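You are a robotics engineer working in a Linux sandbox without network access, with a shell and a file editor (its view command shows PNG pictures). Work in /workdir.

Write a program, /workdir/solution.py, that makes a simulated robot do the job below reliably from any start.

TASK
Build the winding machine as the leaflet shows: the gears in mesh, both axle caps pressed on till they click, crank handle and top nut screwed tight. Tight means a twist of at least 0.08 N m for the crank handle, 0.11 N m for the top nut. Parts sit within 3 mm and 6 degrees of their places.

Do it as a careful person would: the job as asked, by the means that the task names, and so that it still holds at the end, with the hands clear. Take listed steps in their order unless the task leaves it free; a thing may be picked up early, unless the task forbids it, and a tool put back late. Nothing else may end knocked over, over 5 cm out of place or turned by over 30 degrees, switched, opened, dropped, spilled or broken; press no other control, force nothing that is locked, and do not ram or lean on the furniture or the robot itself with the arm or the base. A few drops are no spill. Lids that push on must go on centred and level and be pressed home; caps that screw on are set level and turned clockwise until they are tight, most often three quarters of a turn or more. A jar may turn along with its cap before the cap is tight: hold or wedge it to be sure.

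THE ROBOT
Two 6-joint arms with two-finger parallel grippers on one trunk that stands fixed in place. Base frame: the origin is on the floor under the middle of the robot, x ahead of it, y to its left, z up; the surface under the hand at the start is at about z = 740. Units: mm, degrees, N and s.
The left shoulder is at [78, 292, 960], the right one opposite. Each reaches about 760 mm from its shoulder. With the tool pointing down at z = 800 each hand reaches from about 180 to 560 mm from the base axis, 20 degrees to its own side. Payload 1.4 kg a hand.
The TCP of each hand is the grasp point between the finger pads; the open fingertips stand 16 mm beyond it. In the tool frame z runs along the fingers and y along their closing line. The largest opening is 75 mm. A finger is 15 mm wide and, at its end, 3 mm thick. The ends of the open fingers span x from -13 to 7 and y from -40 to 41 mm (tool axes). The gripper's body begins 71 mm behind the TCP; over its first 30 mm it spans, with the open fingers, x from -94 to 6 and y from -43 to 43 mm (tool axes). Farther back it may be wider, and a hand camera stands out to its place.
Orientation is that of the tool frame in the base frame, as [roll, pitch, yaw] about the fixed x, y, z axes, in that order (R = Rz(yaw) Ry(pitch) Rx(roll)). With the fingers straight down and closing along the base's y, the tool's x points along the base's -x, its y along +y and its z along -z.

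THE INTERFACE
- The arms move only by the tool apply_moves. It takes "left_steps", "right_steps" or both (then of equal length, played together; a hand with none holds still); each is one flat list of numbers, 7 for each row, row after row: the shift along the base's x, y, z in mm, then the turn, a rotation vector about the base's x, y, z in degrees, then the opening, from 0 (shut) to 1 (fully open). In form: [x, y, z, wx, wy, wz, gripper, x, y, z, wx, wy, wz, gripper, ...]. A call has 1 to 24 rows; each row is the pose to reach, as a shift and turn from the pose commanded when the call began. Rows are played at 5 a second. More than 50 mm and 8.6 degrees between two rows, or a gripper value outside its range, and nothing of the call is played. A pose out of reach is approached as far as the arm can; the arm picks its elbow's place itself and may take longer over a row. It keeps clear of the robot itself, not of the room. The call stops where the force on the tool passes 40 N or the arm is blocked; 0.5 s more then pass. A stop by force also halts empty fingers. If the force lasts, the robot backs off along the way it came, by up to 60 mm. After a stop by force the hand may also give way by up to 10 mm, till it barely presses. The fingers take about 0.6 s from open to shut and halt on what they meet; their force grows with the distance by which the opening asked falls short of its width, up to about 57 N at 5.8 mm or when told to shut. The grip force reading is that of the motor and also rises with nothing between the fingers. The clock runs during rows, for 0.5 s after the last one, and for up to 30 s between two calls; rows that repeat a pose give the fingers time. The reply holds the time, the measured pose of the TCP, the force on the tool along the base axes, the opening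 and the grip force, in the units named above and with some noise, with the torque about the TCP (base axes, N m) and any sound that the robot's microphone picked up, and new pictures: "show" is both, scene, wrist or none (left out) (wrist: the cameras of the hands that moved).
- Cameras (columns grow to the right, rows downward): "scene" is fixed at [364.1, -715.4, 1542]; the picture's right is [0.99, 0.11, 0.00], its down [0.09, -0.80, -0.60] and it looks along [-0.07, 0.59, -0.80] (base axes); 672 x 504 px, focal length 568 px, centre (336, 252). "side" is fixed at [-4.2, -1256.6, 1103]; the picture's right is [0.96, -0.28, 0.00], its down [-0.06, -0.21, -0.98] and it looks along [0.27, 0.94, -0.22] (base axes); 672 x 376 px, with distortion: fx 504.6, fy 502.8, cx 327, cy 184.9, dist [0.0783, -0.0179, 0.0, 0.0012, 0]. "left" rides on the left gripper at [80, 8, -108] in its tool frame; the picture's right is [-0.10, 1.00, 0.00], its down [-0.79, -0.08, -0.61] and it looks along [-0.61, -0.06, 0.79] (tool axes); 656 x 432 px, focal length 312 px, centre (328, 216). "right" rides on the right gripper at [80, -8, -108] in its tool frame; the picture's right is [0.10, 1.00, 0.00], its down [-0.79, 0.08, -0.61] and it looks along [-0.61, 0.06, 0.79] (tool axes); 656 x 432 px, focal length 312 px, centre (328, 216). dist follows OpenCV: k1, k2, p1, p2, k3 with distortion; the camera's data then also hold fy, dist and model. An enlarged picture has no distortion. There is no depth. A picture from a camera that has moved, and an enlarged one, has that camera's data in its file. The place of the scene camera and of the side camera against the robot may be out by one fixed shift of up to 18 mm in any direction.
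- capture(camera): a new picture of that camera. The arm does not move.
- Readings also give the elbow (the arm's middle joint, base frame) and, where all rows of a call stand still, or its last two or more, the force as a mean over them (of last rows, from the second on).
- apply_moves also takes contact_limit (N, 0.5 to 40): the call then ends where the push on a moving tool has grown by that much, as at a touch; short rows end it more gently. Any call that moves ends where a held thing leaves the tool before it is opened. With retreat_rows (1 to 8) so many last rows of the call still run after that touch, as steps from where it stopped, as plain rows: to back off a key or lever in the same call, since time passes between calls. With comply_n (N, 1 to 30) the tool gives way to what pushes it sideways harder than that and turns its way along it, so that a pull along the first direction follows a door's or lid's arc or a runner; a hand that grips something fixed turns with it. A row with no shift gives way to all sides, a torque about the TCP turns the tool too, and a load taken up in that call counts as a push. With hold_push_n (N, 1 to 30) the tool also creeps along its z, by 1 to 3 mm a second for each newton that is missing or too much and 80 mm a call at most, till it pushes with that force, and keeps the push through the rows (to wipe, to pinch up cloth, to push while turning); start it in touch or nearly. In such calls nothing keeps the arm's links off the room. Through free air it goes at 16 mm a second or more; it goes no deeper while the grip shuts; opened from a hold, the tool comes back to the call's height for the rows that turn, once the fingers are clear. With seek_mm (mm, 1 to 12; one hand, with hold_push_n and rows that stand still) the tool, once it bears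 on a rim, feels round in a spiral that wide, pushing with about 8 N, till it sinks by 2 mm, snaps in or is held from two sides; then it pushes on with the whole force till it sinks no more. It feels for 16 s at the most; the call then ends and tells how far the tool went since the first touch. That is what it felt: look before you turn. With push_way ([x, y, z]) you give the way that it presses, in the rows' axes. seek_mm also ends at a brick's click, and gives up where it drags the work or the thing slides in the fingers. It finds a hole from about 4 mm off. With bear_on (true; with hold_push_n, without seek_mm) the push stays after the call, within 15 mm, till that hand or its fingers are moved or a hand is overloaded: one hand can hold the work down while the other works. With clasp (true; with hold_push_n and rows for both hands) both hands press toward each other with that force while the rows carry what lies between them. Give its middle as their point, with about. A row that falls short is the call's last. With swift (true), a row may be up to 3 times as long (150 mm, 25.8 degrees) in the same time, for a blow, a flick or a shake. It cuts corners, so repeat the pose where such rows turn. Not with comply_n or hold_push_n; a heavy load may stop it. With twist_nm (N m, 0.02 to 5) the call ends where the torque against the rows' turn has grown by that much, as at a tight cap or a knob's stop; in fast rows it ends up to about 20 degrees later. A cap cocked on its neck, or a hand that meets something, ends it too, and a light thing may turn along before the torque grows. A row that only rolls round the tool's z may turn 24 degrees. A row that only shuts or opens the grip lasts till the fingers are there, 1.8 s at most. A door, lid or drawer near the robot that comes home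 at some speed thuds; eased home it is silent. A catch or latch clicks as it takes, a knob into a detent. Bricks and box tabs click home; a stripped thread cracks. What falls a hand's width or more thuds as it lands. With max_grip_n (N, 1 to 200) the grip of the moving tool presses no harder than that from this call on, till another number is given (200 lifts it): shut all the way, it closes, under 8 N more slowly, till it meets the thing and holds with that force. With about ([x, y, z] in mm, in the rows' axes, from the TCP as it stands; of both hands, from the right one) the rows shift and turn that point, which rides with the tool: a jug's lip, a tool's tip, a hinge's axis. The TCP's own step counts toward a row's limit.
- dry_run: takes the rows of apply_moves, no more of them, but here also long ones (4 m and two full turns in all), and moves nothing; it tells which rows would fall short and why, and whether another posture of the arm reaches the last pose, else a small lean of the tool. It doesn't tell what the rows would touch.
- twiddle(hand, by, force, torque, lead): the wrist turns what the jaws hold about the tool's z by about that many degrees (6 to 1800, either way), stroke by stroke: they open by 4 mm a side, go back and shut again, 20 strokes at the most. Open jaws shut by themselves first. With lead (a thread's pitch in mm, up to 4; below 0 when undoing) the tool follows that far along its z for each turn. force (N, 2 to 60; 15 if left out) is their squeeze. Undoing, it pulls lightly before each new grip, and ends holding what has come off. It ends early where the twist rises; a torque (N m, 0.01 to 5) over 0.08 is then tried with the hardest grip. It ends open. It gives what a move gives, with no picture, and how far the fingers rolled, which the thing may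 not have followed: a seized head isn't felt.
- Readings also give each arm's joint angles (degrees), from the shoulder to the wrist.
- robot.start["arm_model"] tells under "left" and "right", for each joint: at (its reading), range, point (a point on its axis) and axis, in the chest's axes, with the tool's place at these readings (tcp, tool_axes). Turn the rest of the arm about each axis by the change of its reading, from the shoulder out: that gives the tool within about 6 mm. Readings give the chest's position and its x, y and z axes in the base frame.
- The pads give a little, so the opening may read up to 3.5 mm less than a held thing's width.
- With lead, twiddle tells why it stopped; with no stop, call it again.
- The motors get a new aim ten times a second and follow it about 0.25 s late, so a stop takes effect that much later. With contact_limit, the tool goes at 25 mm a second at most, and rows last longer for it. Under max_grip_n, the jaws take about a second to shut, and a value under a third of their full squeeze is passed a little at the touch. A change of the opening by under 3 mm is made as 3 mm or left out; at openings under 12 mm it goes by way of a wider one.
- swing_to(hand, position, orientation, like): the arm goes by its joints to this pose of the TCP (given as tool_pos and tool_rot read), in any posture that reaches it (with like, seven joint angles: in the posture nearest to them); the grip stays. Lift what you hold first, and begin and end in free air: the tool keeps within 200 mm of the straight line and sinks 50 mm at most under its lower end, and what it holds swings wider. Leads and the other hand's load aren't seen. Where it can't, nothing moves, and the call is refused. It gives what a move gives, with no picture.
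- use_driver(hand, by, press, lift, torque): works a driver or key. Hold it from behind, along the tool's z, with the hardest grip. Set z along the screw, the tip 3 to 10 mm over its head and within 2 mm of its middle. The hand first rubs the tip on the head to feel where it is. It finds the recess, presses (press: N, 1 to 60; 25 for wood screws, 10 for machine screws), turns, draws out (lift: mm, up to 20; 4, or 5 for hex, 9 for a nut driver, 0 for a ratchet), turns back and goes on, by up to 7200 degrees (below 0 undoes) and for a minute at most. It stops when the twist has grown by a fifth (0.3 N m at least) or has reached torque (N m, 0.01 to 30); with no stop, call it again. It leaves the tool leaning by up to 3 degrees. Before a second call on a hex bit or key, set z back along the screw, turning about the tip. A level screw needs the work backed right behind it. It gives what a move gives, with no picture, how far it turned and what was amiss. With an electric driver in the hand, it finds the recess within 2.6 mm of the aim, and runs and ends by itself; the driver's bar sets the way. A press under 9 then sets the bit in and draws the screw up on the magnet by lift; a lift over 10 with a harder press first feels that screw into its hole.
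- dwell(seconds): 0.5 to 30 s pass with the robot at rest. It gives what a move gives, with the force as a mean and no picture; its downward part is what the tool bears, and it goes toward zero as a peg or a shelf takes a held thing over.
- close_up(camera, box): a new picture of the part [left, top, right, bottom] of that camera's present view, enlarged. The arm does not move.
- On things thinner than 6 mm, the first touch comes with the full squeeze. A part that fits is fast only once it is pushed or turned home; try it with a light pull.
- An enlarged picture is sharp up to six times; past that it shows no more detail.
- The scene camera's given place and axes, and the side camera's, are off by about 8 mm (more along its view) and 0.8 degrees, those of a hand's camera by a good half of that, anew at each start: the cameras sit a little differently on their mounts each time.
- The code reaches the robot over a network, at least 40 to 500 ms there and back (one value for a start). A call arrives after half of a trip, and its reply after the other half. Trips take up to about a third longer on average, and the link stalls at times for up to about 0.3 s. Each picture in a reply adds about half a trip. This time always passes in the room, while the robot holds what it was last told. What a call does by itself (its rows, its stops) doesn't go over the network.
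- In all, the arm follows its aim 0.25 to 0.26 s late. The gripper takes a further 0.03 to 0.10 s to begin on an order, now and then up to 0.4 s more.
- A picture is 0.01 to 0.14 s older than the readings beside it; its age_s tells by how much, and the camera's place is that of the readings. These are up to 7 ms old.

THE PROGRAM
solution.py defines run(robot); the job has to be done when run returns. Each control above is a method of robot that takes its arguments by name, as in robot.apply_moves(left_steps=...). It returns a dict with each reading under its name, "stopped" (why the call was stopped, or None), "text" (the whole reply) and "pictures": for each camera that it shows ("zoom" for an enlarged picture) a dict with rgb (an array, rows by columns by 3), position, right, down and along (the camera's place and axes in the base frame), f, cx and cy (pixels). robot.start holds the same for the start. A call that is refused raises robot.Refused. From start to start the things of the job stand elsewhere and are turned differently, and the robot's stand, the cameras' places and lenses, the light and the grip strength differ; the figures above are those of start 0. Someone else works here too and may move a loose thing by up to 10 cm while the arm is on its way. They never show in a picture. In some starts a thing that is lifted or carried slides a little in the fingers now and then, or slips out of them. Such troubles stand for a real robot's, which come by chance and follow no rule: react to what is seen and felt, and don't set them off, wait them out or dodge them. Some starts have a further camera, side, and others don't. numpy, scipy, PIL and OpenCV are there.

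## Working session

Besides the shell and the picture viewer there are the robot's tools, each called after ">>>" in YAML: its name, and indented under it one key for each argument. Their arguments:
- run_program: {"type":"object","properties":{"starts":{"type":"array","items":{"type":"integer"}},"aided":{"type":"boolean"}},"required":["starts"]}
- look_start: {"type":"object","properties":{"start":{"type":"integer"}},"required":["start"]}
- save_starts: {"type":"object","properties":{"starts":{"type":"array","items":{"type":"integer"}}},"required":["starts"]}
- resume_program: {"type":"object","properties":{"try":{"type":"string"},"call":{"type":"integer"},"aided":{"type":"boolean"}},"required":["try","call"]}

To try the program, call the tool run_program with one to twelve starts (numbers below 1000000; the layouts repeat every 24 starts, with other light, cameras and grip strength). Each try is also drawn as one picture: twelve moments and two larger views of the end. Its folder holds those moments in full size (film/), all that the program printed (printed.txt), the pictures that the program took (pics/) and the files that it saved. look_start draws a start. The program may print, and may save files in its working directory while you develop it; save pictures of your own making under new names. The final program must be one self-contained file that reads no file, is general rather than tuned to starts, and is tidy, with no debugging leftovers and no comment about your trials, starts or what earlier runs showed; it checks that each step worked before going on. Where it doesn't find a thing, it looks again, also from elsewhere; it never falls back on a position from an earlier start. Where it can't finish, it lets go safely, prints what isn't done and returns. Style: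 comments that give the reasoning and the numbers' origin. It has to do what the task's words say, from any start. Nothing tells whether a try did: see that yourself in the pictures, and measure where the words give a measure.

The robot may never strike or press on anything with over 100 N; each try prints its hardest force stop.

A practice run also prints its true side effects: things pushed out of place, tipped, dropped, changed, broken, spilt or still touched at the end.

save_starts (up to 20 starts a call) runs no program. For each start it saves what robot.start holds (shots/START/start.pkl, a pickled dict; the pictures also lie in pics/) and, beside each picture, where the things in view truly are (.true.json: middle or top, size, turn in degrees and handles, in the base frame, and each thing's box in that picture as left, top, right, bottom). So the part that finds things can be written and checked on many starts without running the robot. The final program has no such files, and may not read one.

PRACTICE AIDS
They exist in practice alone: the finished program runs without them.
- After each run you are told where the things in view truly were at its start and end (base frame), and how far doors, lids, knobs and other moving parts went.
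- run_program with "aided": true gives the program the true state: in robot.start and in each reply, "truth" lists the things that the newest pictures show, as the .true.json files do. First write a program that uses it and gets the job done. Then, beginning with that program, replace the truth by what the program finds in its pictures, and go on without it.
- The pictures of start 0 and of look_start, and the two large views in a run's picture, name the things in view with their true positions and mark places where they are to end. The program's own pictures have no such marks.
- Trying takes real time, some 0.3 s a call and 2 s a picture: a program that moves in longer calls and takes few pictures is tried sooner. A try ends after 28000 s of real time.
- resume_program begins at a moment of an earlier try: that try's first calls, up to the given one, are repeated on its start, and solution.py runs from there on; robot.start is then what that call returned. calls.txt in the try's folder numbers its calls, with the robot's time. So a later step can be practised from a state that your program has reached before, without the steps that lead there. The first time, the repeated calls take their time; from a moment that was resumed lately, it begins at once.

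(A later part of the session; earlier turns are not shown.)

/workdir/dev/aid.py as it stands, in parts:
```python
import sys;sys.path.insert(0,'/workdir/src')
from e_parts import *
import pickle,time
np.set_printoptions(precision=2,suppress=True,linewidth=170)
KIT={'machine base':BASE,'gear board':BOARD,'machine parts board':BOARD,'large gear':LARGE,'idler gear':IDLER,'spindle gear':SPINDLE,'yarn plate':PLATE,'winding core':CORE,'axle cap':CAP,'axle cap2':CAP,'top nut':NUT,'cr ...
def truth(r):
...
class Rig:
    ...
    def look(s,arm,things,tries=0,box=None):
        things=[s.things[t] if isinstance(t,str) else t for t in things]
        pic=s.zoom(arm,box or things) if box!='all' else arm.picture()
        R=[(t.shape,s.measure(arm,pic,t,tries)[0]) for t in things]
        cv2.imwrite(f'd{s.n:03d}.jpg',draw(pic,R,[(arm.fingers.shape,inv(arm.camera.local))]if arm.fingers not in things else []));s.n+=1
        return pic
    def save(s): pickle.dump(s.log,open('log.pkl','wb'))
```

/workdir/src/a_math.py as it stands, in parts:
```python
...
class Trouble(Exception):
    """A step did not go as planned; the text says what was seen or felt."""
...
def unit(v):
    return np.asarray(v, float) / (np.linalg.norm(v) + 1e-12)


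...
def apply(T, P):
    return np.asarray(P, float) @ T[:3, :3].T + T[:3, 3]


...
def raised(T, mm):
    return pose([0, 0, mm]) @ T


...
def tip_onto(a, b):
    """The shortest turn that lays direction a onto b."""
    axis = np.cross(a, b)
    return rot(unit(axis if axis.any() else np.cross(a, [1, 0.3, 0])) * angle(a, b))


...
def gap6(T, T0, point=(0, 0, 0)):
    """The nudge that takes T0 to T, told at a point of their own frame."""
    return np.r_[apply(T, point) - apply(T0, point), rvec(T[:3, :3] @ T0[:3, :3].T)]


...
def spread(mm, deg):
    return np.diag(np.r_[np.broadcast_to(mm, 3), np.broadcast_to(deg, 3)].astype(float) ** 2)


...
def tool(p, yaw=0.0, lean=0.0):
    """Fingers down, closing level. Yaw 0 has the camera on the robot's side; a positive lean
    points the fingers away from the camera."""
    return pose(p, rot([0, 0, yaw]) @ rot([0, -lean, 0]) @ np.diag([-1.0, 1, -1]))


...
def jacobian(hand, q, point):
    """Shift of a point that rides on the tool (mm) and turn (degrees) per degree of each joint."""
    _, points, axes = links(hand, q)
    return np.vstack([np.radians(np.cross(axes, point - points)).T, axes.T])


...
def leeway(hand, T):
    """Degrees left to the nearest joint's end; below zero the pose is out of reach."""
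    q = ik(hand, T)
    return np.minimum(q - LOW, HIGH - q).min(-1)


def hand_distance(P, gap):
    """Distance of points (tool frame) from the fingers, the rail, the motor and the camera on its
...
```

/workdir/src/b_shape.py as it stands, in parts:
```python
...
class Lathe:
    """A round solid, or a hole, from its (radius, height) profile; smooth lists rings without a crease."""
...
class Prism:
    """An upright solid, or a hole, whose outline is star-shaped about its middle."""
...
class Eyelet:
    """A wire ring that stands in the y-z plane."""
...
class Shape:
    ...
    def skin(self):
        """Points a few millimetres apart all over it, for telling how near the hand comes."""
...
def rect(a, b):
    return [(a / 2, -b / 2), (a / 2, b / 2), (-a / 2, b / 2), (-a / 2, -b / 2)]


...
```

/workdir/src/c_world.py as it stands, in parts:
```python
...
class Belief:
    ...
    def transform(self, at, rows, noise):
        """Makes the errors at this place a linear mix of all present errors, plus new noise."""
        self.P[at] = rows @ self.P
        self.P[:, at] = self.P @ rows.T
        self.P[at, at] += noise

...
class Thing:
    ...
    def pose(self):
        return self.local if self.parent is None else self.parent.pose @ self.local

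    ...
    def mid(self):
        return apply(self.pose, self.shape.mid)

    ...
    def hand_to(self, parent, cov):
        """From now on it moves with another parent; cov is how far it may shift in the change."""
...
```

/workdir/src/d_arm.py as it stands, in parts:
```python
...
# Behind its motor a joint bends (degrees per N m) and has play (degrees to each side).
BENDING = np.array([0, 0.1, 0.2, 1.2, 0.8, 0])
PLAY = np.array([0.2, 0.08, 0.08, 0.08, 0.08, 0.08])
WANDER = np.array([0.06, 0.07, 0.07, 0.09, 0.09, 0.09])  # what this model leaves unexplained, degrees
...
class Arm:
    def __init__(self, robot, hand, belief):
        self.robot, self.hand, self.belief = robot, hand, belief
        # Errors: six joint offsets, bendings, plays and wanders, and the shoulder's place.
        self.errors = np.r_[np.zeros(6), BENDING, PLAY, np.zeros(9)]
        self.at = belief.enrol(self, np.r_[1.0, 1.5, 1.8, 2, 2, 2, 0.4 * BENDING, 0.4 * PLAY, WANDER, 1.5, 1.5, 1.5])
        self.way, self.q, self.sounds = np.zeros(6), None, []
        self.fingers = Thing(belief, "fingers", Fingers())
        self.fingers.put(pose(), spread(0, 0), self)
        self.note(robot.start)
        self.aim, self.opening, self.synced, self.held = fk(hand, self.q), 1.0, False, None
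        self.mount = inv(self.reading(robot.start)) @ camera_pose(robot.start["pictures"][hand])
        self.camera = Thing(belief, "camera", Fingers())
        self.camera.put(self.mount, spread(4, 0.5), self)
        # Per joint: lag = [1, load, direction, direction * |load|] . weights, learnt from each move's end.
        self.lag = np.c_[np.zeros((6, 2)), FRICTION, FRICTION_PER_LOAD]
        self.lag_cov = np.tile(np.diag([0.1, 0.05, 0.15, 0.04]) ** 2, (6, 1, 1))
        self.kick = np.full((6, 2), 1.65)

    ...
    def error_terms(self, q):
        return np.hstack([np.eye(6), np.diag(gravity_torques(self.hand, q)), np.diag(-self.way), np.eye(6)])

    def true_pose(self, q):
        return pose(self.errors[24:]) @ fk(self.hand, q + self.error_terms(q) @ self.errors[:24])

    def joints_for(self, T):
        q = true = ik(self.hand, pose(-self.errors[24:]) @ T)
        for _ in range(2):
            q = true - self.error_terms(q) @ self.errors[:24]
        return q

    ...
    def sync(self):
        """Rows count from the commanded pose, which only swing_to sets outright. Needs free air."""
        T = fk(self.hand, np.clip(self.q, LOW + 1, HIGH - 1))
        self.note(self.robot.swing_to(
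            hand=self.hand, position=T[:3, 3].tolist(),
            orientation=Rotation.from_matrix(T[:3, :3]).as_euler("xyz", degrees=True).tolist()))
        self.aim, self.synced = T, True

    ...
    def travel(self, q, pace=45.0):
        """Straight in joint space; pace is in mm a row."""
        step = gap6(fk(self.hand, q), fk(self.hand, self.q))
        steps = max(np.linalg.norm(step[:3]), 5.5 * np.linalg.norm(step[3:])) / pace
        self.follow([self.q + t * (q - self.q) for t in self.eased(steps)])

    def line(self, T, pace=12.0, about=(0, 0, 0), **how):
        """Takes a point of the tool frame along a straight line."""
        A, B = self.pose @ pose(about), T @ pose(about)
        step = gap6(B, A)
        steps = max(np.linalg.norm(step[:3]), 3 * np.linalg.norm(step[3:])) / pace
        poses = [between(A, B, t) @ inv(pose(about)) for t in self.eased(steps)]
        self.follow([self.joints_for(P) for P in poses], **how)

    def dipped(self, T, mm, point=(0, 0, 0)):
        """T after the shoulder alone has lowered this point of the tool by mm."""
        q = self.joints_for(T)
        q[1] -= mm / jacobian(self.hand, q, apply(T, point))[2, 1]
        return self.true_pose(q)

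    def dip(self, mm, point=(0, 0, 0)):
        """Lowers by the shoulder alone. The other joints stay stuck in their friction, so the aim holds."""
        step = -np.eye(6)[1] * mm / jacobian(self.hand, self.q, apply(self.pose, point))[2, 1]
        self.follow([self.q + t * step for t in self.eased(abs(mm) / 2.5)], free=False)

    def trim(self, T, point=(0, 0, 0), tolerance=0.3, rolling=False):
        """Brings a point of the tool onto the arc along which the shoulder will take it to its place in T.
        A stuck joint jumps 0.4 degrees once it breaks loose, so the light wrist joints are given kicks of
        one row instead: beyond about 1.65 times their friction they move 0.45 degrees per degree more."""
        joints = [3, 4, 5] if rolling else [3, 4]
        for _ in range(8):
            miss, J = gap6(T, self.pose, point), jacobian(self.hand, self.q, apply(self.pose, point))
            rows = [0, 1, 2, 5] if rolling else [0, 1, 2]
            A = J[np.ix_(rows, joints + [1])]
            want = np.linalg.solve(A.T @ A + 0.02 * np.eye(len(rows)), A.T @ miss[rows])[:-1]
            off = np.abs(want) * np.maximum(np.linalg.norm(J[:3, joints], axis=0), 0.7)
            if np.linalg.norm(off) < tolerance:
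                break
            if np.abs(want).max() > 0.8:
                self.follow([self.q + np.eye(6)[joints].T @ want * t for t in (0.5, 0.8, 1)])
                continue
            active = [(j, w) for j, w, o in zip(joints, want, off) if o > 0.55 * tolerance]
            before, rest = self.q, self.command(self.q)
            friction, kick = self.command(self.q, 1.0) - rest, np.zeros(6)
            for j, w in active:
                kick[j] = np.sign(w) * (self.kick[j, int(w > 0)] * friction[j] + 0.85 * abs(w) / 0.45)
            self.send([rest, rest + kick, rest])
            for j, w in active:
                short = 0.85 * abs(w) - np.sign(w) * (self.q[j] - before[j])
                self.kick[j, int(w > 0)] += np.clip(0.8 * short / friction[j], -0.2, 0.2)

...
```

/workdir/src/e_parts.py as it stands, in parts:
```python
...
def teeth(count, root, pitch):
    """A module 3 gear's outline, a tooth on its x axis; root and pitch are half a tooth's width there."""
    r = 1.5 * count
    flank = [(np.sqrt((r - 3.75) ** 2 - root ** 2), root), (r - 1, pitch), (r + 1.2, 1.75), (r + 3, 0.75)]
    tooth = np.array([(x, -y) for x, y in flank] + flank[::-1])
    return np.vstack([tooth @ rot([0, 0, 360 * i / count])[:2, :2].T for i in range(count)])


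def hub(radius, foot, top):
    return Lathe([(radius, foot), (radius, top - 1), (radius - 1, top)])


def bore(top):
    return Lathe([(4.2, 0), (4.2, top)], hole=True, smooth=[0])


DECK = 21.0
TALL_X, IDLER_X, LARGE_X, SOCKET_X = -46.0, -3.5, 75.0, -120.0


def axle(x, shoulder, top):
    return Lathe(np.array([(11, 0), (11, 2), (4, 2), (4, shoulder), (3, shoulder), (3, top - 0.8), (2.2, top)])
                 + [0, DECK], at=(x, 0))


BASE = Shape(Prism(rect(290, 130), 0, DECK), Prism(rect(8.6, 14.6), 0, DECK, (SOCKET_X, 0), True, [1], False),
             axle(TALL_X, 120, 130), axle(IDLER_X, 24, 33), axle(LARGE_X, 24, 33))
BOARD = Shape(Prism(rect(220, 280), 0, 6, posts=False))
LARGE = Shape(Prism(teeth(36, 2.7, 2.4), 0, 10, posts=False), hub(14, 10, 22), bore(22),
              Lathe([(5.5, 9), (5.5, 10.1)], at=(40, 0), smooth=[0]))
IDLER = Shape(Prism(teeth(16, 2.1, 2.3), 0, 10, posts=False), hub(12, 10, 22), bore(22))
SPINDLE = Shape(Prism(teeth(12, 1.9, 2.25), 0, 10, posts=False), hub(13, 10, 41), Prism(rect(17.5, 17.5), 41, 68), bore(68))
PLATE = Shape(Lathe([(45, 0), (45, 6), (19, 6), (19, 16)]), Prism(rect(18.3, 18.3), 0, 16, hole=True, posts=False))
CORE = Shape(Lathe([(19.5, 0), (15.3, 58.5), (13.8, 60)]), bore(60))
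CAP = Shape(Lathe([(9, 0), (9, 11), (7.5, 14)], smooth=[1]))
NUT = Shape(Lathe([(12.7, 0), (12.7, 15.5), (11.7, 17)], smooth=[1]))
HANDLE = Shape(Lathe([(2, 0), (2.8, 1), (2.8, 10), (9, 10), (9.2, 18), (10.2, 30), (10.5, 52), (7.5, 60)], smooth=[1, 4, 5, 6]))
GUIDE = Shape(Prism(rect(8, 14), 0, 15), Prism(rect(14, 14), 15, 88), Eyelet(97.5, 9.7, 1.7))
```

```bash
cd /workdir; python3 - <<'E'
import re
p='src/d_arm.py';s=open(p).read()
s=s.replace("BENDING = np.array([0, 0.1, 0.2, 1.2, 0.8, 0])","BENDING = np.array([0, 0.09, 0.16, 0.7, 0.8, 0])")
s=s.replace("PLAY = np.array([0.2, 0.08, 0.08, 0.08, 0.08, 0.08])","PLAY = np.array([0.16, 0.08, 0.08, 0.08, 0.08, 0.08])")
s=s.replace("""np.r_[1.0, 1.5, 1.8, 2, 2, 2, 0.4 * BENDING, 0.4 * PLAY, WANDER, 1.5, 1.5, 1.5])
        self.way, self.q, self.sounds = np.zeros(6), None, []
""","""np.r_[0.7, 1.2, 1.2, 2.5, 2, 2, 0.4 * BENDING, 0.4 * PLAY, WANDER, 0, 0, 0])
        self.way, self.q, self.sounds = np.zeros(6), None, []
        # Over the table the TCP is read right to some millimetres, which ties the shoulder to the joints' errors.
        usual = tool([380, 250 * SIDE[hand], 850])
        undo = -jacobian(hand, ik(hand, usual), usual[:3, 3])[:3] @ self.error_terms(ik(hand, usual))
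        self.errors[24:] = undo @ self.errors[:24]
        belief.transform(slice(self.at.stop - 3, self.at.stop), undo @ np.eye(len(belief.P))[self.at][:24],
                         np.eye(3) * 5 ** 2)
""")
s=s.replace("self.kick = np.full((6, 2), 1.65)","self.kick = np.full((6, 2), 1.5)").replace("about 1.65 times","about 1.5 times")
open(p,'w').write(s)
p='src/e_parts.py';s=open(p).read()
s=s[:s.index('DECK = ')]+'''DECK = 21.0
TALL_X, IDLER_X, LARGE_X, SOCKET_X = -46.0, -3.5, 75.0, -120.0


def axle(x, shoulder, top):
    return Lathe(np.array([(11, 0), (11, 2), (4, 2), (4, shoulder), (3, shoulder), (3, top - 0.8), (2.2, top)])
                 + [0, DECK], at=(x, 0))


BASE = Shape(Prism(rect(290, 130), 0.8, DECK), Prism(rect(8.6, 14.6), 0, DECK, (SOCKET_X, 0), True, [1], False),
             axle(TALL_X, 120, 129.5), axle(IDLER_X, 24, 33.5), axle(LARGE_X, 24, 33.5))
BOARD = Shape(Prism(rect(220, 280), 0, 6, posts=False))
LARGE = Shape(Prism(teeth(36, 2.8, 2.36), 0, 10, posts=False), hub(14, 10, 22), bore(22),
              Lathe([(5.5, 9), (5.5, 10.1)], at=(40, 0), smooth=[0]))
IDLER = Shape(Prism(teeth(16, 2.14, 2.35), 0, 10, posts=False), hub(12, 10, 22), bore(22))
SPINDLE = Shape(Prism(teeth(12, 1.93, 2.32), 0, 10, posts=False), hub(13.5, 10, 40.3), Prism(rect(17.7, 17.7), 40.3, 67.7), bore(68))
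PLATE = Shape(Lathe([(45, 0.8), (45, 5.4), (19.3, 5.8), (19.3, 15.3)]), Prism(rect(18.6, 18.6), 0.8, 15.3, hole=True, posts=False))
CORE = Shape(Lathe([(20.4, 1), (15.4, 58), (13.9, 60)]), bore(60))
CAP = Shape(Lathe([(9, 1), (9, 11.5), (7.56, 13.6)], smooth=[1]))
NUT = Shape(Lathe([(12.6, 0.5), (12.6, 14), (11.7, 17)], smooth=[1]))
HANDLE = Shape(Lathe([(2, 0), (2.8, 1), (2.8, 10), (9, 10), (9.2, 18), (10.2, 30), (10.5, 52), (7.5, 60)], smooth=[1, 4, 5, 6]))
GUIDE = Shape(Prism(rect(8, 14), 0, 16), Prism(rect(14, 14), 16, 88.5), Eyelet(98, 9.5, 1.5))

# Where the fingers may take a part: height on its axis, width there, and whether that is across flats.
GRIPS = {LARGE: [(21, 28, False)], IDLER: [(21, 24, False)], SPINDLE: [(62, 17.7, True), (28, 27, False)],
         PLATE: [(16, 38.6, False)], CORE: [(48, 34, False), (32, 37, False)], CAP: [(11.5, 18, False), (7, 18, False)],
         NUT: [(12.5, 25, False), (8.5, 25, False)], HANDLE: [(46, 21, False), (38, 21, False)],
         GUIDE: [(72, 14, True), (55, 14, True)]}
'''
open(p,'w').write(s)
E
cat > src/f_plan.py <<'E'
from e_parts import *

# ---------------------------------------------------------------- room for the hand, grasps and ways

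PAD = np.array([0, 0, 9.0])  # the point between the pads that takes a part, 6.5 mm from the fingertips
YAWS = np.arange(0, 360, 10)
PLATFORM = (165.0, 925.0)  # the robot's own platform, with a margin: nearer than this x and lower than this z


def hand_corners(gap):
    y = gap / 2
    P = [(6, y, 15.5), (-5, y, 15.5), (6, y + 3, 15.5), (-5, y + 3, 15.5), (-16, y + 4, 1.6), (-42, y + 9, -21),
         (-95, y + 22, -50), (7, y + 22, -50), (-95, 50, -85), (-75, 30, -200), (-15, 30, -200), (87, 16, -100),
         (104, 16, -117), (99, 16, -105), (87, 16, -134)]
    return np.vstack([P, np.array(P) * [1, -1, 1]])


class Scene:
    """What the hand and its load have to keep clear of, as far as it is known now."""

    def __init__(self, things, wall, skip=()):
        things = [t for t in things if t.known and t not in skip and not isinstance(t.parent, Arm)]
        self.slabs = [(inv(t.pose), t.shape.hi[:2] + 2, DECK if t.shape is BASE else 6.0)
                      for t in things if t.shape in (BASE, BOARD)]
        skins = [(t, t.shape.skin()) for t in things if t.shape is not BOARD]
        self.points = np.vstack([apply(t.pose, P[P[:, 2] > DECK + 1] if t.shape is BASE else P) for t, P in skins]
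                                + [np.zeros((1, 3))])
        self.wall = wall

    def ground(self, P):
        z = np.full(P.shape[:-1], TABLE)
        for back, half, height in self.slabs:
            z[np.all(np.abs(apply(back, P)[..., :2]) < half, -1)] = TABLE + height
        return z

    def headroom(self, Ts, gap):
        """How far each pose keeps the hand over table, boards and base, and off leaflet and platform."""
        P = np.einsum("nij,kj->nki", Ts[:, :3, :3], hand_corners(gap)) + Ts[:, None, :3, 3]
        free = np.minimum(P[..., 2] - self.ground(P), np.maximum(P[..., 0] - PLATFORM[0], P[..., 2] - PLATFORM[1]) + 2)
        if self.wall is not None:
            free = np.minimum(free, self.wall(P))
        return free.min(1)

    def distance(self, T, gap, load=None):
        """From the nearest thing; load is (shape, pose in the hand) and counts as its enclosing cylinder."""
        P = self.points
        P = P[(np.abs(P[:, :2] - T[:2, 3]).max(1) < 190) & (P[:, 2] > T[2, 3] - (60 if load is None else 130))]
        P = apply(inv(T), P)
        free = hand_distance(P, gap).min(initial=40.0)
        if load is not None:
            shape, local = load
            P, low = apply(inv(local), P), apply(T @ local, shape.corners[::5])
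            out = np.c_[np.hypot(P[:, 0], P[:, 1]) - shape.hi[:2].max(), np.abs(P[:, 2] - shape.mid[2]) - shape.mid[2]]
            free = min(free, out.max(1).min(initial=40.0), (low[:, 2] - self.ground(low)).min())
        return free


def grasp(height, yaw, lean):
    """The tool's pose in a part's frame."""
    return tool([0, 0, height], yaw, lean) @ pose(-PAD)


def best_pose(scene, hand, Ts, gap, rises, extra=0.0, limit=np.inf):
    """The cheapest of the tool poses that stays in reach and clear at each of the rises (mm straight up).
    Costs are in rough units of 'a little worse': tight room, joints near their ends, a twisted wrist."""
    room = scene.headroom(raised(Ts, min(rises)), gap)
    joints = np.minimum(leeway(hand, raised(Ts, min(rises))), leeway(hand, raised(Ts, max(rises))))
    cost = (extra + (np.maximum(25 - joints, 0) / 10) ** 2 + (ik(hand, Ts)[:, 5] / 90) ** 2 + np.maximum(4 - room, 0)
            + np.where((joints < 5) | (room < 1.5), np.inf, 0))
    best = (limit, None)
    for i in np.argsort(cost):
        if cost[i] >= best[0]:
            break
        free = 40.0
        for mm in rises:
            free = min(free, scene.distance(raised(Ts[i], mm), gap)) if free > 2 else free
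        total = cost[i] + (max(10 - free, 0) / 3.5) ** 2
        if free > 2 and total < best[0]:
            best = (total, i)
    return best if best[1] is not None else (np.inf, None)


def find_way(scene, arm, goal, gap, load=None):
    """Joint angles to pass through on the way to goal: straight if that is clear, else over a higher pose."""

    def room(q):
        T = arm.true_pose(q) if q is arm.q or q is goal else shift @ fk(arm.hand, q + bend)
        return min(scene.distance(T, gap, load), scene.headroom(T[None], gap)[0])

    def clear(a, b):
        n = int(np.linalg.norm((b - a) * [9, 8, 6, 4, 3, 2]) / 12) + 2
        for t in sorted(np.linspace(0, 1, n)[1:-1], key=lambda t: abs(t - 0.5)):
            q = a + t * (b - a)
            # Near its ends the way may be as tight as they are; elsewhere fast moves stray by up to 15 mm.
            want = min([22.0] + [r - 3 + 0.25 * np.linalg.norm((q - end) * [9, 8, 6, 4, 3, 2]) for end, r in ends])
            if room(q) < want:
                return False
        return True

    shift, bend = pose(arm.errors[24:]), arm.error_terms(goal) @ arm.errors[:24]
    ends = [(q, room(q)) for q in (arm.q, goal)]
    if clear(arm.q, goal):
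        return [goal]
    random = np.random.default_rng(0)

    def higher(q, mm):
        T = raised(fk(arm.hand, q), mm)
        return ik(arm.hand, T) if leeway(arm.hand, T) > 3 else q - [0, mm / 8, 0, 0, 0, 0]

    ways = [[higher((arm.q + goal) / 2, mm)] for mm in (40, 80, 130)]
    ways += [[higher(arm.q, mm), higher(goal, mm)] for mm in (30, 60, 100, 150, 200)]
    ways += [[higher(q, random.uniform(20, 200)) + random.normal(0, 8, 6) for q in (arm.q, goal)] for _ in range(60)]
    for way in ways:
        stops = [arm.q, *way, goal]
        if all(np.all((q > LOW + 3) & (q < HIGH - 3)) for q in way) and all(map(clear, stops, stops[1:])):
            return stops[1:]
    raise Trouble(f"there is no clear way for the {arm.hand} arm")
E
python3 - <<'E'
p='/workdir/src/f_plan.py';s=open(p).read()
s+='''

def picks(scene, hand, shape, where, grip, lean, limit=np.inf):
    """Cost and tool pose (in the part's frame) of the best grasp at this lean from the part's axis."""
    height, width, flats = grip
    G = np.array([grasp(height, yaw, lean) for yaw in (YAWS[::9] if flats else YAWS)])
    own = hand_distance(apply(inv(G[0]), shape.skin()), width + OPEN).min()
    if own < 1.5:
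        return np.inf, None
    # Fingers that close along a slope would reach the part one before the other, and one is low.
    slope = np.degrees(np.arcsin(np.abs((where @ G)[:, 2, 1])))
    cost, i = best_pose(scene, hand, where @ G, width + OPEN, (0, 15, 35), (slope / 15) ** 2, limit)
    return cost, None if i is None else G[i]
'''
s=s.replace("YAWS = np.arange(0, 360, 10)\n","YAWS = np.arange(0, 360, 10)\nOPEN = 14.0  # the fingers open this much wider than the part\n")
open(p,'w').write(s)
E
sed -i 's/^from e_parts import/from f_plan import/' dev/aid.py
cat >> dev/aid.py <<'E'
def scene(g,skip=()): return Scene(g.things.values(),None,skip)
def goto(g,a,T):
    q=a.joints_for(T)
    for w in find_way(scene(g),a,q,a.gap,(a.held.shape,a.held.local) if a.held else None): a.travel(w)
def view(g,a,c,yaw,lean,dist):
    T=tool([0,0,0],yaw,lean);C=T@a.mount;T[:3,3]=c-C[:3,3]-unit(C[:3,2]-.3*C[:3,1])*dist
    if leeway(a.hand,T)<4: return False
    goto(g,a,T);return True
def calib(g,h):
    a=g.arms[h];s=SIDE[h];a.sync();g.look(a,[a.fingers],box='all');B=g.things['machine base'];n=12
    for yaw,lean,d in ((-30*s,0,330),(10*s,15,330),(-70*s,10,330),(-40*s,30,330)):
        if view(g,a,B.pose[:3,3]+[0,0,40],yaw,lean,d): g.look(a,[B],tries=n);n=2
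def park(g,a): goto(g,a,tool([290,400*SIDE[a.hand],950],0,0))
def pick(g,a,t,lean,gi=0,force=20,G=None):
    grip=GRIPS[t.shape][gi]
    if G is None: c,G=picks(scene(g,[t]),a.hand,t.shape,t.pose,grip,lean)
    a.grip(grip[1]+OPEN+10);goto(g,a,raised(t.pose@G,45));g.look(a,[t],tries=3)
    c,G=picks(scene(g,[t]),a.hand,t.shape,t.pose,grip,lean)
    goto(g,a,raised(t.pose@G,30));g.look(a,[t]);a.grip(grip[1]+OPEN)
    a.line(a.dipped(t.pose@G,-3,PAD),pace=8);g.look(a,[t]);a.trim(t.pose@G,PAD,.6);dz=-gap6(t.pose@G,a.pose,PAD)[2]
    if abs(dz)>1.2: a.dip(dz,PAD)
    print('at grasp',gap6(a.pose,t.pose@G,PAD));a.grip(0,force);print('gap',a.gap,a.reply[a.hand+'_grasp_force'])
    t.hand_to(a,spread((.7,1.5,.5),(2,2,2)));a.held=t
    a.line(raised(a.pose,30),pace=8);g.look(a,[t],tries=2);print('in hand',gap6(t.local,inv(G),[0,0,grip[0]]))
def put(g,a,t,W):
    T=W@inv(t.local);goto(g,a,raised(T,25));a.line(raised(T,-1.5),pace=5,free=False);a.grip(min(75,a.gap+OPEN));t.hand_to(None,spread(1,2));a.held=None;a.line(raised(a.pose,40))
E
cat > solution.py <<'E'
import sys;sys.path.insert(0,'/workdir/dev')
from aid import *
def run(robot):
    g=Rig(robot);L,R=g.arms['left'],g.arms['right']
    try:
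      calib(g,'right');park(g,R);calib(g,'left')
      for a,o,names in ((L,R,['winding core','top nut','yarn plate','yarn guide']),(R,L,['axle cap2','idler gear','spindle gear'])):
        s=SIDE[a.hand]
        for n in names:
            t=g.things[n];print('=====',n)
            park(g,o) if n==names[0] else None
            pick(g,a,t,15 if n!='axle cap2' else 25);W=raised(t.pose,-30);W=pose(W[:3,3],tip_onto(W[:3,2],UP)@W[:3,:3]);W[2,3]=746 if n!='yarn guide' else 747
            if n==names[0]:
                T=tool([330,-130*s,1010],80*s,60);goto(g,o,T)
            C=o.camera.pose;c=C[:3,3]+unit(C[:3,2]-.45*C[:3,1])*230;print(c,C[:3,2])
            for yaw,lean in ((0,15),(-80*s,75)):
                T=tool([0,0,0],yaw,lean);T[:3,3]=c-apply(T@t.local,t.shape.mid)
                if leeway(a.hand,T)<4: print('no reach');continue
                goto(g,a,T);g.look(a,[t]);pic=g.look(o,[t],tries=4);cv2.imwrite(f'u_{n[-5:]}_{lean}.png',pic.rgb[:,:,::-1])
            if n=='yarn guide': W[:2,3]=[440,380];W[2,3]=746
            put(g,a,t,W)
    finally: g.save()
E
```

```text
(no output)
```

>>> run_program:
  starts: [11]
  aided: true

```text
start 11: the program crashed; ended at 163 s after 95 calls; force stops 0; side effects: none; picture: runs/015_start11/film.png
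truly, at the start (base frame, mm): machine base middle [377.0, -55.0, 816.0], turned -161.0 degrees; large gear middle [488.0, -333.0, 757.0], turned -89.0 degrees; idler gear middle [363.0, -347.0, 757.0], turned -139.0 degrees; spindle gear middle [339.0, -462.0, 780.0], turned -27.0 degrees; yarn plate middle [406.0, 157.0, 754.0], turned 130.0 degrees; winding core middle [297.0, 255.0, 776.0], turned 97.0 degrees; yarn guide middle [467.0, 279.0, 801.0], turned -19.0 degrees; axle cap middle [259.0, -359.0, 747.0], turned 17.0 degrees; axle cap middle [552.0, -422.0, 753.0], turned -130.0 degrees; crank handle middle [284.0, -322.0, 755.0], turned -95.0 degrees; top nut middle [386.0, 289.0, 754.0], turned 152.0 degrees; machine parts board middle [391.0, 242.0, 751.0], turned -109.0 degrees; gear board middle [424.0, -370.0, 749.0], turned -89.0 degrees; machine leaflet middle [699.0, -49.0, 873.0], turned -90.0 degrees
truly, at the end (base frame, mm): machine base middle [377.0, -55.0, 816.0], turned -161.0 degrees; large gear middle [488.0, -333.0, 757.0], turned -89.0 degrees; idler gear middle [363.0, -347.0, 757.0], turned -139.0 degrees; spindle gear middle [339.0, -462.0, 780.0], turned -27.0 degrees; yarn plate middle [357.0, -87.0, 787.0], turned 94.0 degrees; winding core middle [292.0, 255.0, 776.0], turned 97.0 degrees; yarn guide middle [467.0, 279.0, 801.0], turned -19.0 degrees; axle cap middle [259.0, -359.0, 747.0], turned 17.0 degrees; axle cap middle [552.0, -422.0, 753.0], turned -130.0 degrees; crank handle middle [284.0, -322.0, 755.0], turned -95.0 degrees; top nut middle [383.0, 289.0, 754.0], turned 154.0 degrees; machine leaflet middle [699.0, -49.0, 873.0], turned -90.0 degrees; gear board middle [424.0, -370.0, 749.0], turned -89.0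 degrees; machine parts board middle [391.0, 242.0, 751.0], turned -109.0 degrees
45 1.81 1.44]
  top nut    f1870 sc 0.22 n 184 d [ 0.49  1.61  0.08  0.04  0.   -0.36] sig [0.79 0.93 1.01 0.48 2.25 0.49]
  top nut    f1571 sc 0.23 n 165 d [-0.01 -0.14 -0.84  0.12  0.05  0.1 ] sig [0.1  0.11 0.56 0.37 1.8  1.43]
  top nut    f1870 sc 0.40 n 182 d [-0.3  -0.19  0.39  0.11 -0.28  0.08] sig [0.79 1.01 0.98 0.63 1.03 2.02]
===== yarn plate
  yarn plate f831 sc 0.77 n 368 d [-0.7  -0.76  0.17  0.05 -0.02  0.18] sig [1.37 1.2  1.23 1.03 1.04 1.03]
  yarn plate f813 sc 0.74 n 377 d [ 0.23  0.41  0.29 -0.11  0.07 -0.04] sig [0.32 0.51 0.72 0.24 0.38 0.32]
  yarn plate f791 sc 0.72 n 377 d [ 0.16  0.05  0.13 -0.05  0.04 -0.01] sig [0.39 0.56 0.65 0.21 0.3  0.26]
at grasp [ 0.96 -0.34  2.47  0.07 -0.55 -0.07]
gap 38.5 5.6
  yarn plate f799 sc 0.74 n 344 d [ 0.31  0.6   0.44 -0.33  0.    0.02] sig [1.5  0.7  0.84 2.01 2.02 2.01]
in hand [ 1.09  0.09  2.1   0.26  0.2  -0.11]
[356.08 -43.75 928.69] [0.12 0.99 0.12]
  yarn plate f801 sc 0.69 n 345 d [ 0.01 -0.04  0.09  0.02 -0.04 -0.01] sig [0.12 0.13 0.59 0.22 0.38 0.32]
  yarn plate f1319 sc 0.44 n 411 d [-0.58 -0.93  0.32 -0.47 -0.02 -0.09] sig [0.77 0.91 1.   0.27 0.38 0.29]
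Traceback (most recent call last):
  File "solution.py", line 19, in run
    goto(g,a,T);g.look(a,[t]);pic=g.look(o,[t],tries=4);cv2.imwrite(f'u_{n[-5:]}_{lean}.png',pic.rgb[:,:,::-1])
    ~~~~^^^^^^^
  File "/workdir/dev/aid.py", line 59, in goto
    for w in find_way(scene(g),a,q,a.gap,(a.held.shape,a.held.local) if a.held else None): a.travel(w)
                                                                                           ~~~~~~~~^^^
  File "/workdir/src/d_arm.py", line 165, in travel
    self.follow([self.q + t * (q - self.q) for t in self.eased(steps)])
    ~~~~~~~~~~~^^^^^^^^^^^^^^^^^^^^^^^^^^^^^^^^^^^^^^^^^^^^^^^^^^^^^^^^
  File "/workdir/src/d_arm.py", line 145, in follow
    self.send(commands + commands[-1:] + [self.command(last) + extra] * relax)
    ~~~~~~~~~^^^^^^^^^^^^^^^^^^^^^^^^^^^^^^^^^^^^^^^^^^^^^^^^^^^^^^^^^^^^^^^^^
  File "/workdir/src/d_arm.py", line 119, in send
    raise Trouble(f"the {self.hand} arm was stopped: {reply['stopped']}")
a_math.Trouble: the left arm was stopped: stopped in row 11 (left hand): the held thing left the tool; the commanded pose is now the measured one
```

```bash
cd /workdir; ls; wc -l src/*.py dev/*.py solution.py; ls runs/015_start11 | head -80; cat runs/015_start11/printed.txt | tail -60
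```

```text
cal13.pkl
dev
kin0.py
pics
runs
shots
solution.py
src
start0
summ.py
t.py
v
  169 src/a_math.py
  259 src/b_shape.py
  100 src/c_world.py
  221 src/d_arm.py
   49 src/e_parts.py
  131 src/f_plan.py
   81 dev/aid.py
   52 dev/ba.py
   56 dev/ba2.py
   29 dev/batch.py
   22 dev/geo.py
   52 dev/kin.py
    5 dev/mos.py
   58 dev/mv.py
   27 dev/parts0.py
   11 dev/plot.py
    9 dev/tr.py
  178 dev/vis.py
   22 solution.py
 1531 total
calls.txt
d000.jpg
d001.jpg
d002.jpg
d003.jpg
d004.jpg
d005.jpg
d006.jpg
d007.jpg
d008.jpg
d009.jpg
d010.jpg
d011.jpg
d012.jpg
d013.jpg
d014.jpg
d015.jpg
d016.jpg
d017.jpg
d018.jpg
d019.jpg
d020.jpg
d021.jpg
d022.jpg
d023.jpg
d024.jpg
d025.jpg
d026.jpg
d027.jpg
d028.jpg
d029.jpg
d030.jpg
film
film.png
log.pkl
pics
printed.txt
solution.py
u_ core_15.png
u_ core_75.png
u_p nut_15.png
u_p nut_75.png
u_plate_15.png
  chine base f542 sc 0.85 n 476 d [13.03  5.23  7.04  0.21  1.94  1.8 ] sig [14.88  9.87 10.34  2.28  2.3   2.8 ]
  chine base f621 sc 0.84 n 659 d [-1.19 -2.16  0.19  0.44 -0.09 -0.33] sig [2.24 2.01 1.53 0.51 0.36 0.4 ]
  chine base f559 sc 0.82 n 602 d [ 0.19 -0.98 -2.31  0.29  0.   -0.15] sig [1.11 2.71 2.21 0.28 0.22 0.22]
===== winding core
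  nding core f1012 sc 0.57 n 288 d [ 0.9   1.09 -0.58 -0.91  0.17  0.26] sig [2.22 1.79 2.39 1.04 1.07 1.05]
  nding core f960 sc 0.56 n 281 d [ 0.17  0.13  0.05 -0.02 -0.07 -0.11] sig [0.65 0.8  0.92 0.28 0.86 0.7 ]
  nding core f836 sc 0.62 n 271 d [-0.09  0.17  0.62  0.03 -0.03 -0.07] sig [0.46 0.57 0.79 0.24 0.87 0.67]
at grasp [ 0.42 -0.25  0.18 -0.17  0.02  0.08]
gap 33.5 0.5
  nding core f836 sc 0.62 n 241 d [ 0.02  0.5   0.86  0.03 -0.03 -0.05] sig [1.51 0.69 0.87 2.01 2.18 2.11]
in hand [-0.24  0.06  0.23 -0.07  0.11  0.07]
[354.89 -46.39 927.13] [0.13 0.98 0.12]
  nding core f839 sc 0.60 n 241 d [-0.07 -0.07  0.34  0.05 -0.09 -0.12] sig [0.12 0.15 0.62 0.25 1.81 1.39]
  nding core f1049 sc 0.44 n 249 d [ 1.16  0.22 -3.14  0.19 -0.38  0.87] sig [1.39 1.55 1.43 0.4  2.25 0.49]
  nding core f840 sc 0.60 n 241 d [-0.01 -0.01  0.22 -0.17 -0.01  0.01] sig [0.1  0.13 0.56 0.21 1.81 1.37]
  nding core f1077 sc 0.52 n 230 d [-2.36  1.28 -0.68  0.04  0.   -0.29] sig [1.51 1.47 1.24 0.54 1.03 2.01]
===== top nut
  top nut    f1769 sc 0.70 n 144 d [ 0.18 -2.94  1.51  0.83  0.11  0.21] sig [1.72 1.21 1.38 1.05 1.07 1.07]
  top nut    f1693 sc 0.77 n 147 d [ 0.32  0.16  2.25 -0.42 -0.1  -0.17] sig [0.43 0.43 0.77 0.49 0.91 0.75]
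  top nut    f1562 sc 0.77 n 147 d [-0.57 -0.3   1.   -0.24 -0.05 -0.13] sig [0.51 0.5  0.69 0.4  0.9  0.72]
at grasp [ 0.54  0.33  1.06 -0.13  0.21 -0.05]
gap 25.8 7.1
  top nut    f1560 sc 0.64 n 165 d [-0.04  0.77  1.23 -0.51  0.38  0.45] sig [1.53 0.72 0.84 2.03 2.19 2.12]
in hand [-0.16  0.04  1.08 -0.45 -0.78  0.1 ]
[356.   -44.16 928.31] [0.12 0.99 0.12]
  top nut    f1569 sc 0.65 n 165 d [ 0.01 -0.02  0.38 -0.04  0.08  0.08] sig [0.12 0.13 0.61 0.45 1.81 1.44]
  top nut    f1870 sc 0.22 n 184 d [ 0.49  1.61  0.08  0.04  0.   -0.36] sig [0.79 0.93 1.01 0.48 2.25 0.49]
  top nut    f1571 sc 0.23 n 165 d [-0.01 -0.14 -0.84  0.12  0.05  0.1 ] sig [0.1  0.11 0.56 0.37 1.8  1.43]
  top nut    f1870 sc 0.40 n 182 d [-0.3  -0.19  0.39  0.11 -0.28  0.08] sig [0.79 1.01 0.98 0.63 1.03 2.02]
===== yarn plate
  yarn plate f831 sc 0.77 n 368 d [-0.7  -0.76  0.17  0.05 -0.02  0.18] sig [1.37 1.2  1.23 1.03 1.04 1.03]
  yarn plate f813 sc 0.74 n 377 d [ 0.23  0.41  0.29 -0.11  0.07 -0.04] sig [0.32 0.51 0.72 0.24 0.38 0.32]
  yarn plate f791 sc 0.72 n 377 d [ 0.16  0.05  0.13 -0.05  0.04 -0.01] sig [0.39 0.56 0.65 0.21 0.3  0.26]
at grasp [ 0.96 -0.34  2.47  0.07 -0.55 -0.07]
gap 38.5 5.6
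  yarn plate f799 sc 0.74 n 344 d [ 0.31  0.6   0.44 -0.33  0.    0.02] sig [1.5  0.7  0.84 2.01 2.02 2.01]
in hand [ 1.09  0.09  2.1   0.26  0.2  -0.11]
[356.08 -43.75 928.69] [0.12 0.99 0.12]
  yarn plate f801 sc 0.69 n 345 d [ 0.01 -0.04  0.09  0.02 -0.04 -0.01] sig [0.12 0.13 0.59 0.22 0.38 0.32]
  yarn plate f1319 sc 0.44 n 411 d [-0.58 -0.93  0.32 -0.47 -0.02 -0.09] sig [0.77 0.91 1.   0.27 0.38 0.29]
Traceback (most recent call last):
  File "solution.py", line 19, in run
    goto(g,a,T);g.look(a,[t]);pic=g.look(o,[t],tries=4);cv2.imwrite(f'u_{n[-5:]}_{lean}.png',pic.rgb[:,:,::-1])
    ~~~~^^^^^^^
  File "/workdir/dev/aid.py", line 59, in goto
    for w in find_way(scene(g),a,q,a.gap,(a.held.shape,a.held.local) if a.held else None): a.travel(w)
                                                                                           ~~~~~~~~^^^
  File "/workdir/src/d_arm.py", line 165, in travel
    self.follow([self.q + t * (q - self.q) for t in self.eased(steps)])
    ~~~~~~~~~~~^^^^^^^^^^^^^^^^^^^^^^^^^^^^^^^^^^^^^^^^^^^^^^^^^^^^^^^^
  File "/workdir/src/d_arm.py", line 145, in follow
    self.send(commands + commands[-1:] + [self.command(last) + extra] * relax)
    ~~~~~~~~~^^^^^^^^^^^^^^^^^^^^^^^^^^^^^^^^^^^^^^^^^^^^^^^^^^^^^^^^^^^^^^^^^
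  File "/workdir/src/d_arm.py", line 119, in send
    raise Trouble(f"the {self.hand} arm was stopped: {reply['stopped']}")
a_math.Trouble: the left arm was stopped: stopped in row 11 (left hand): the held thing left the tool; the commanded pose is now the measured one
```

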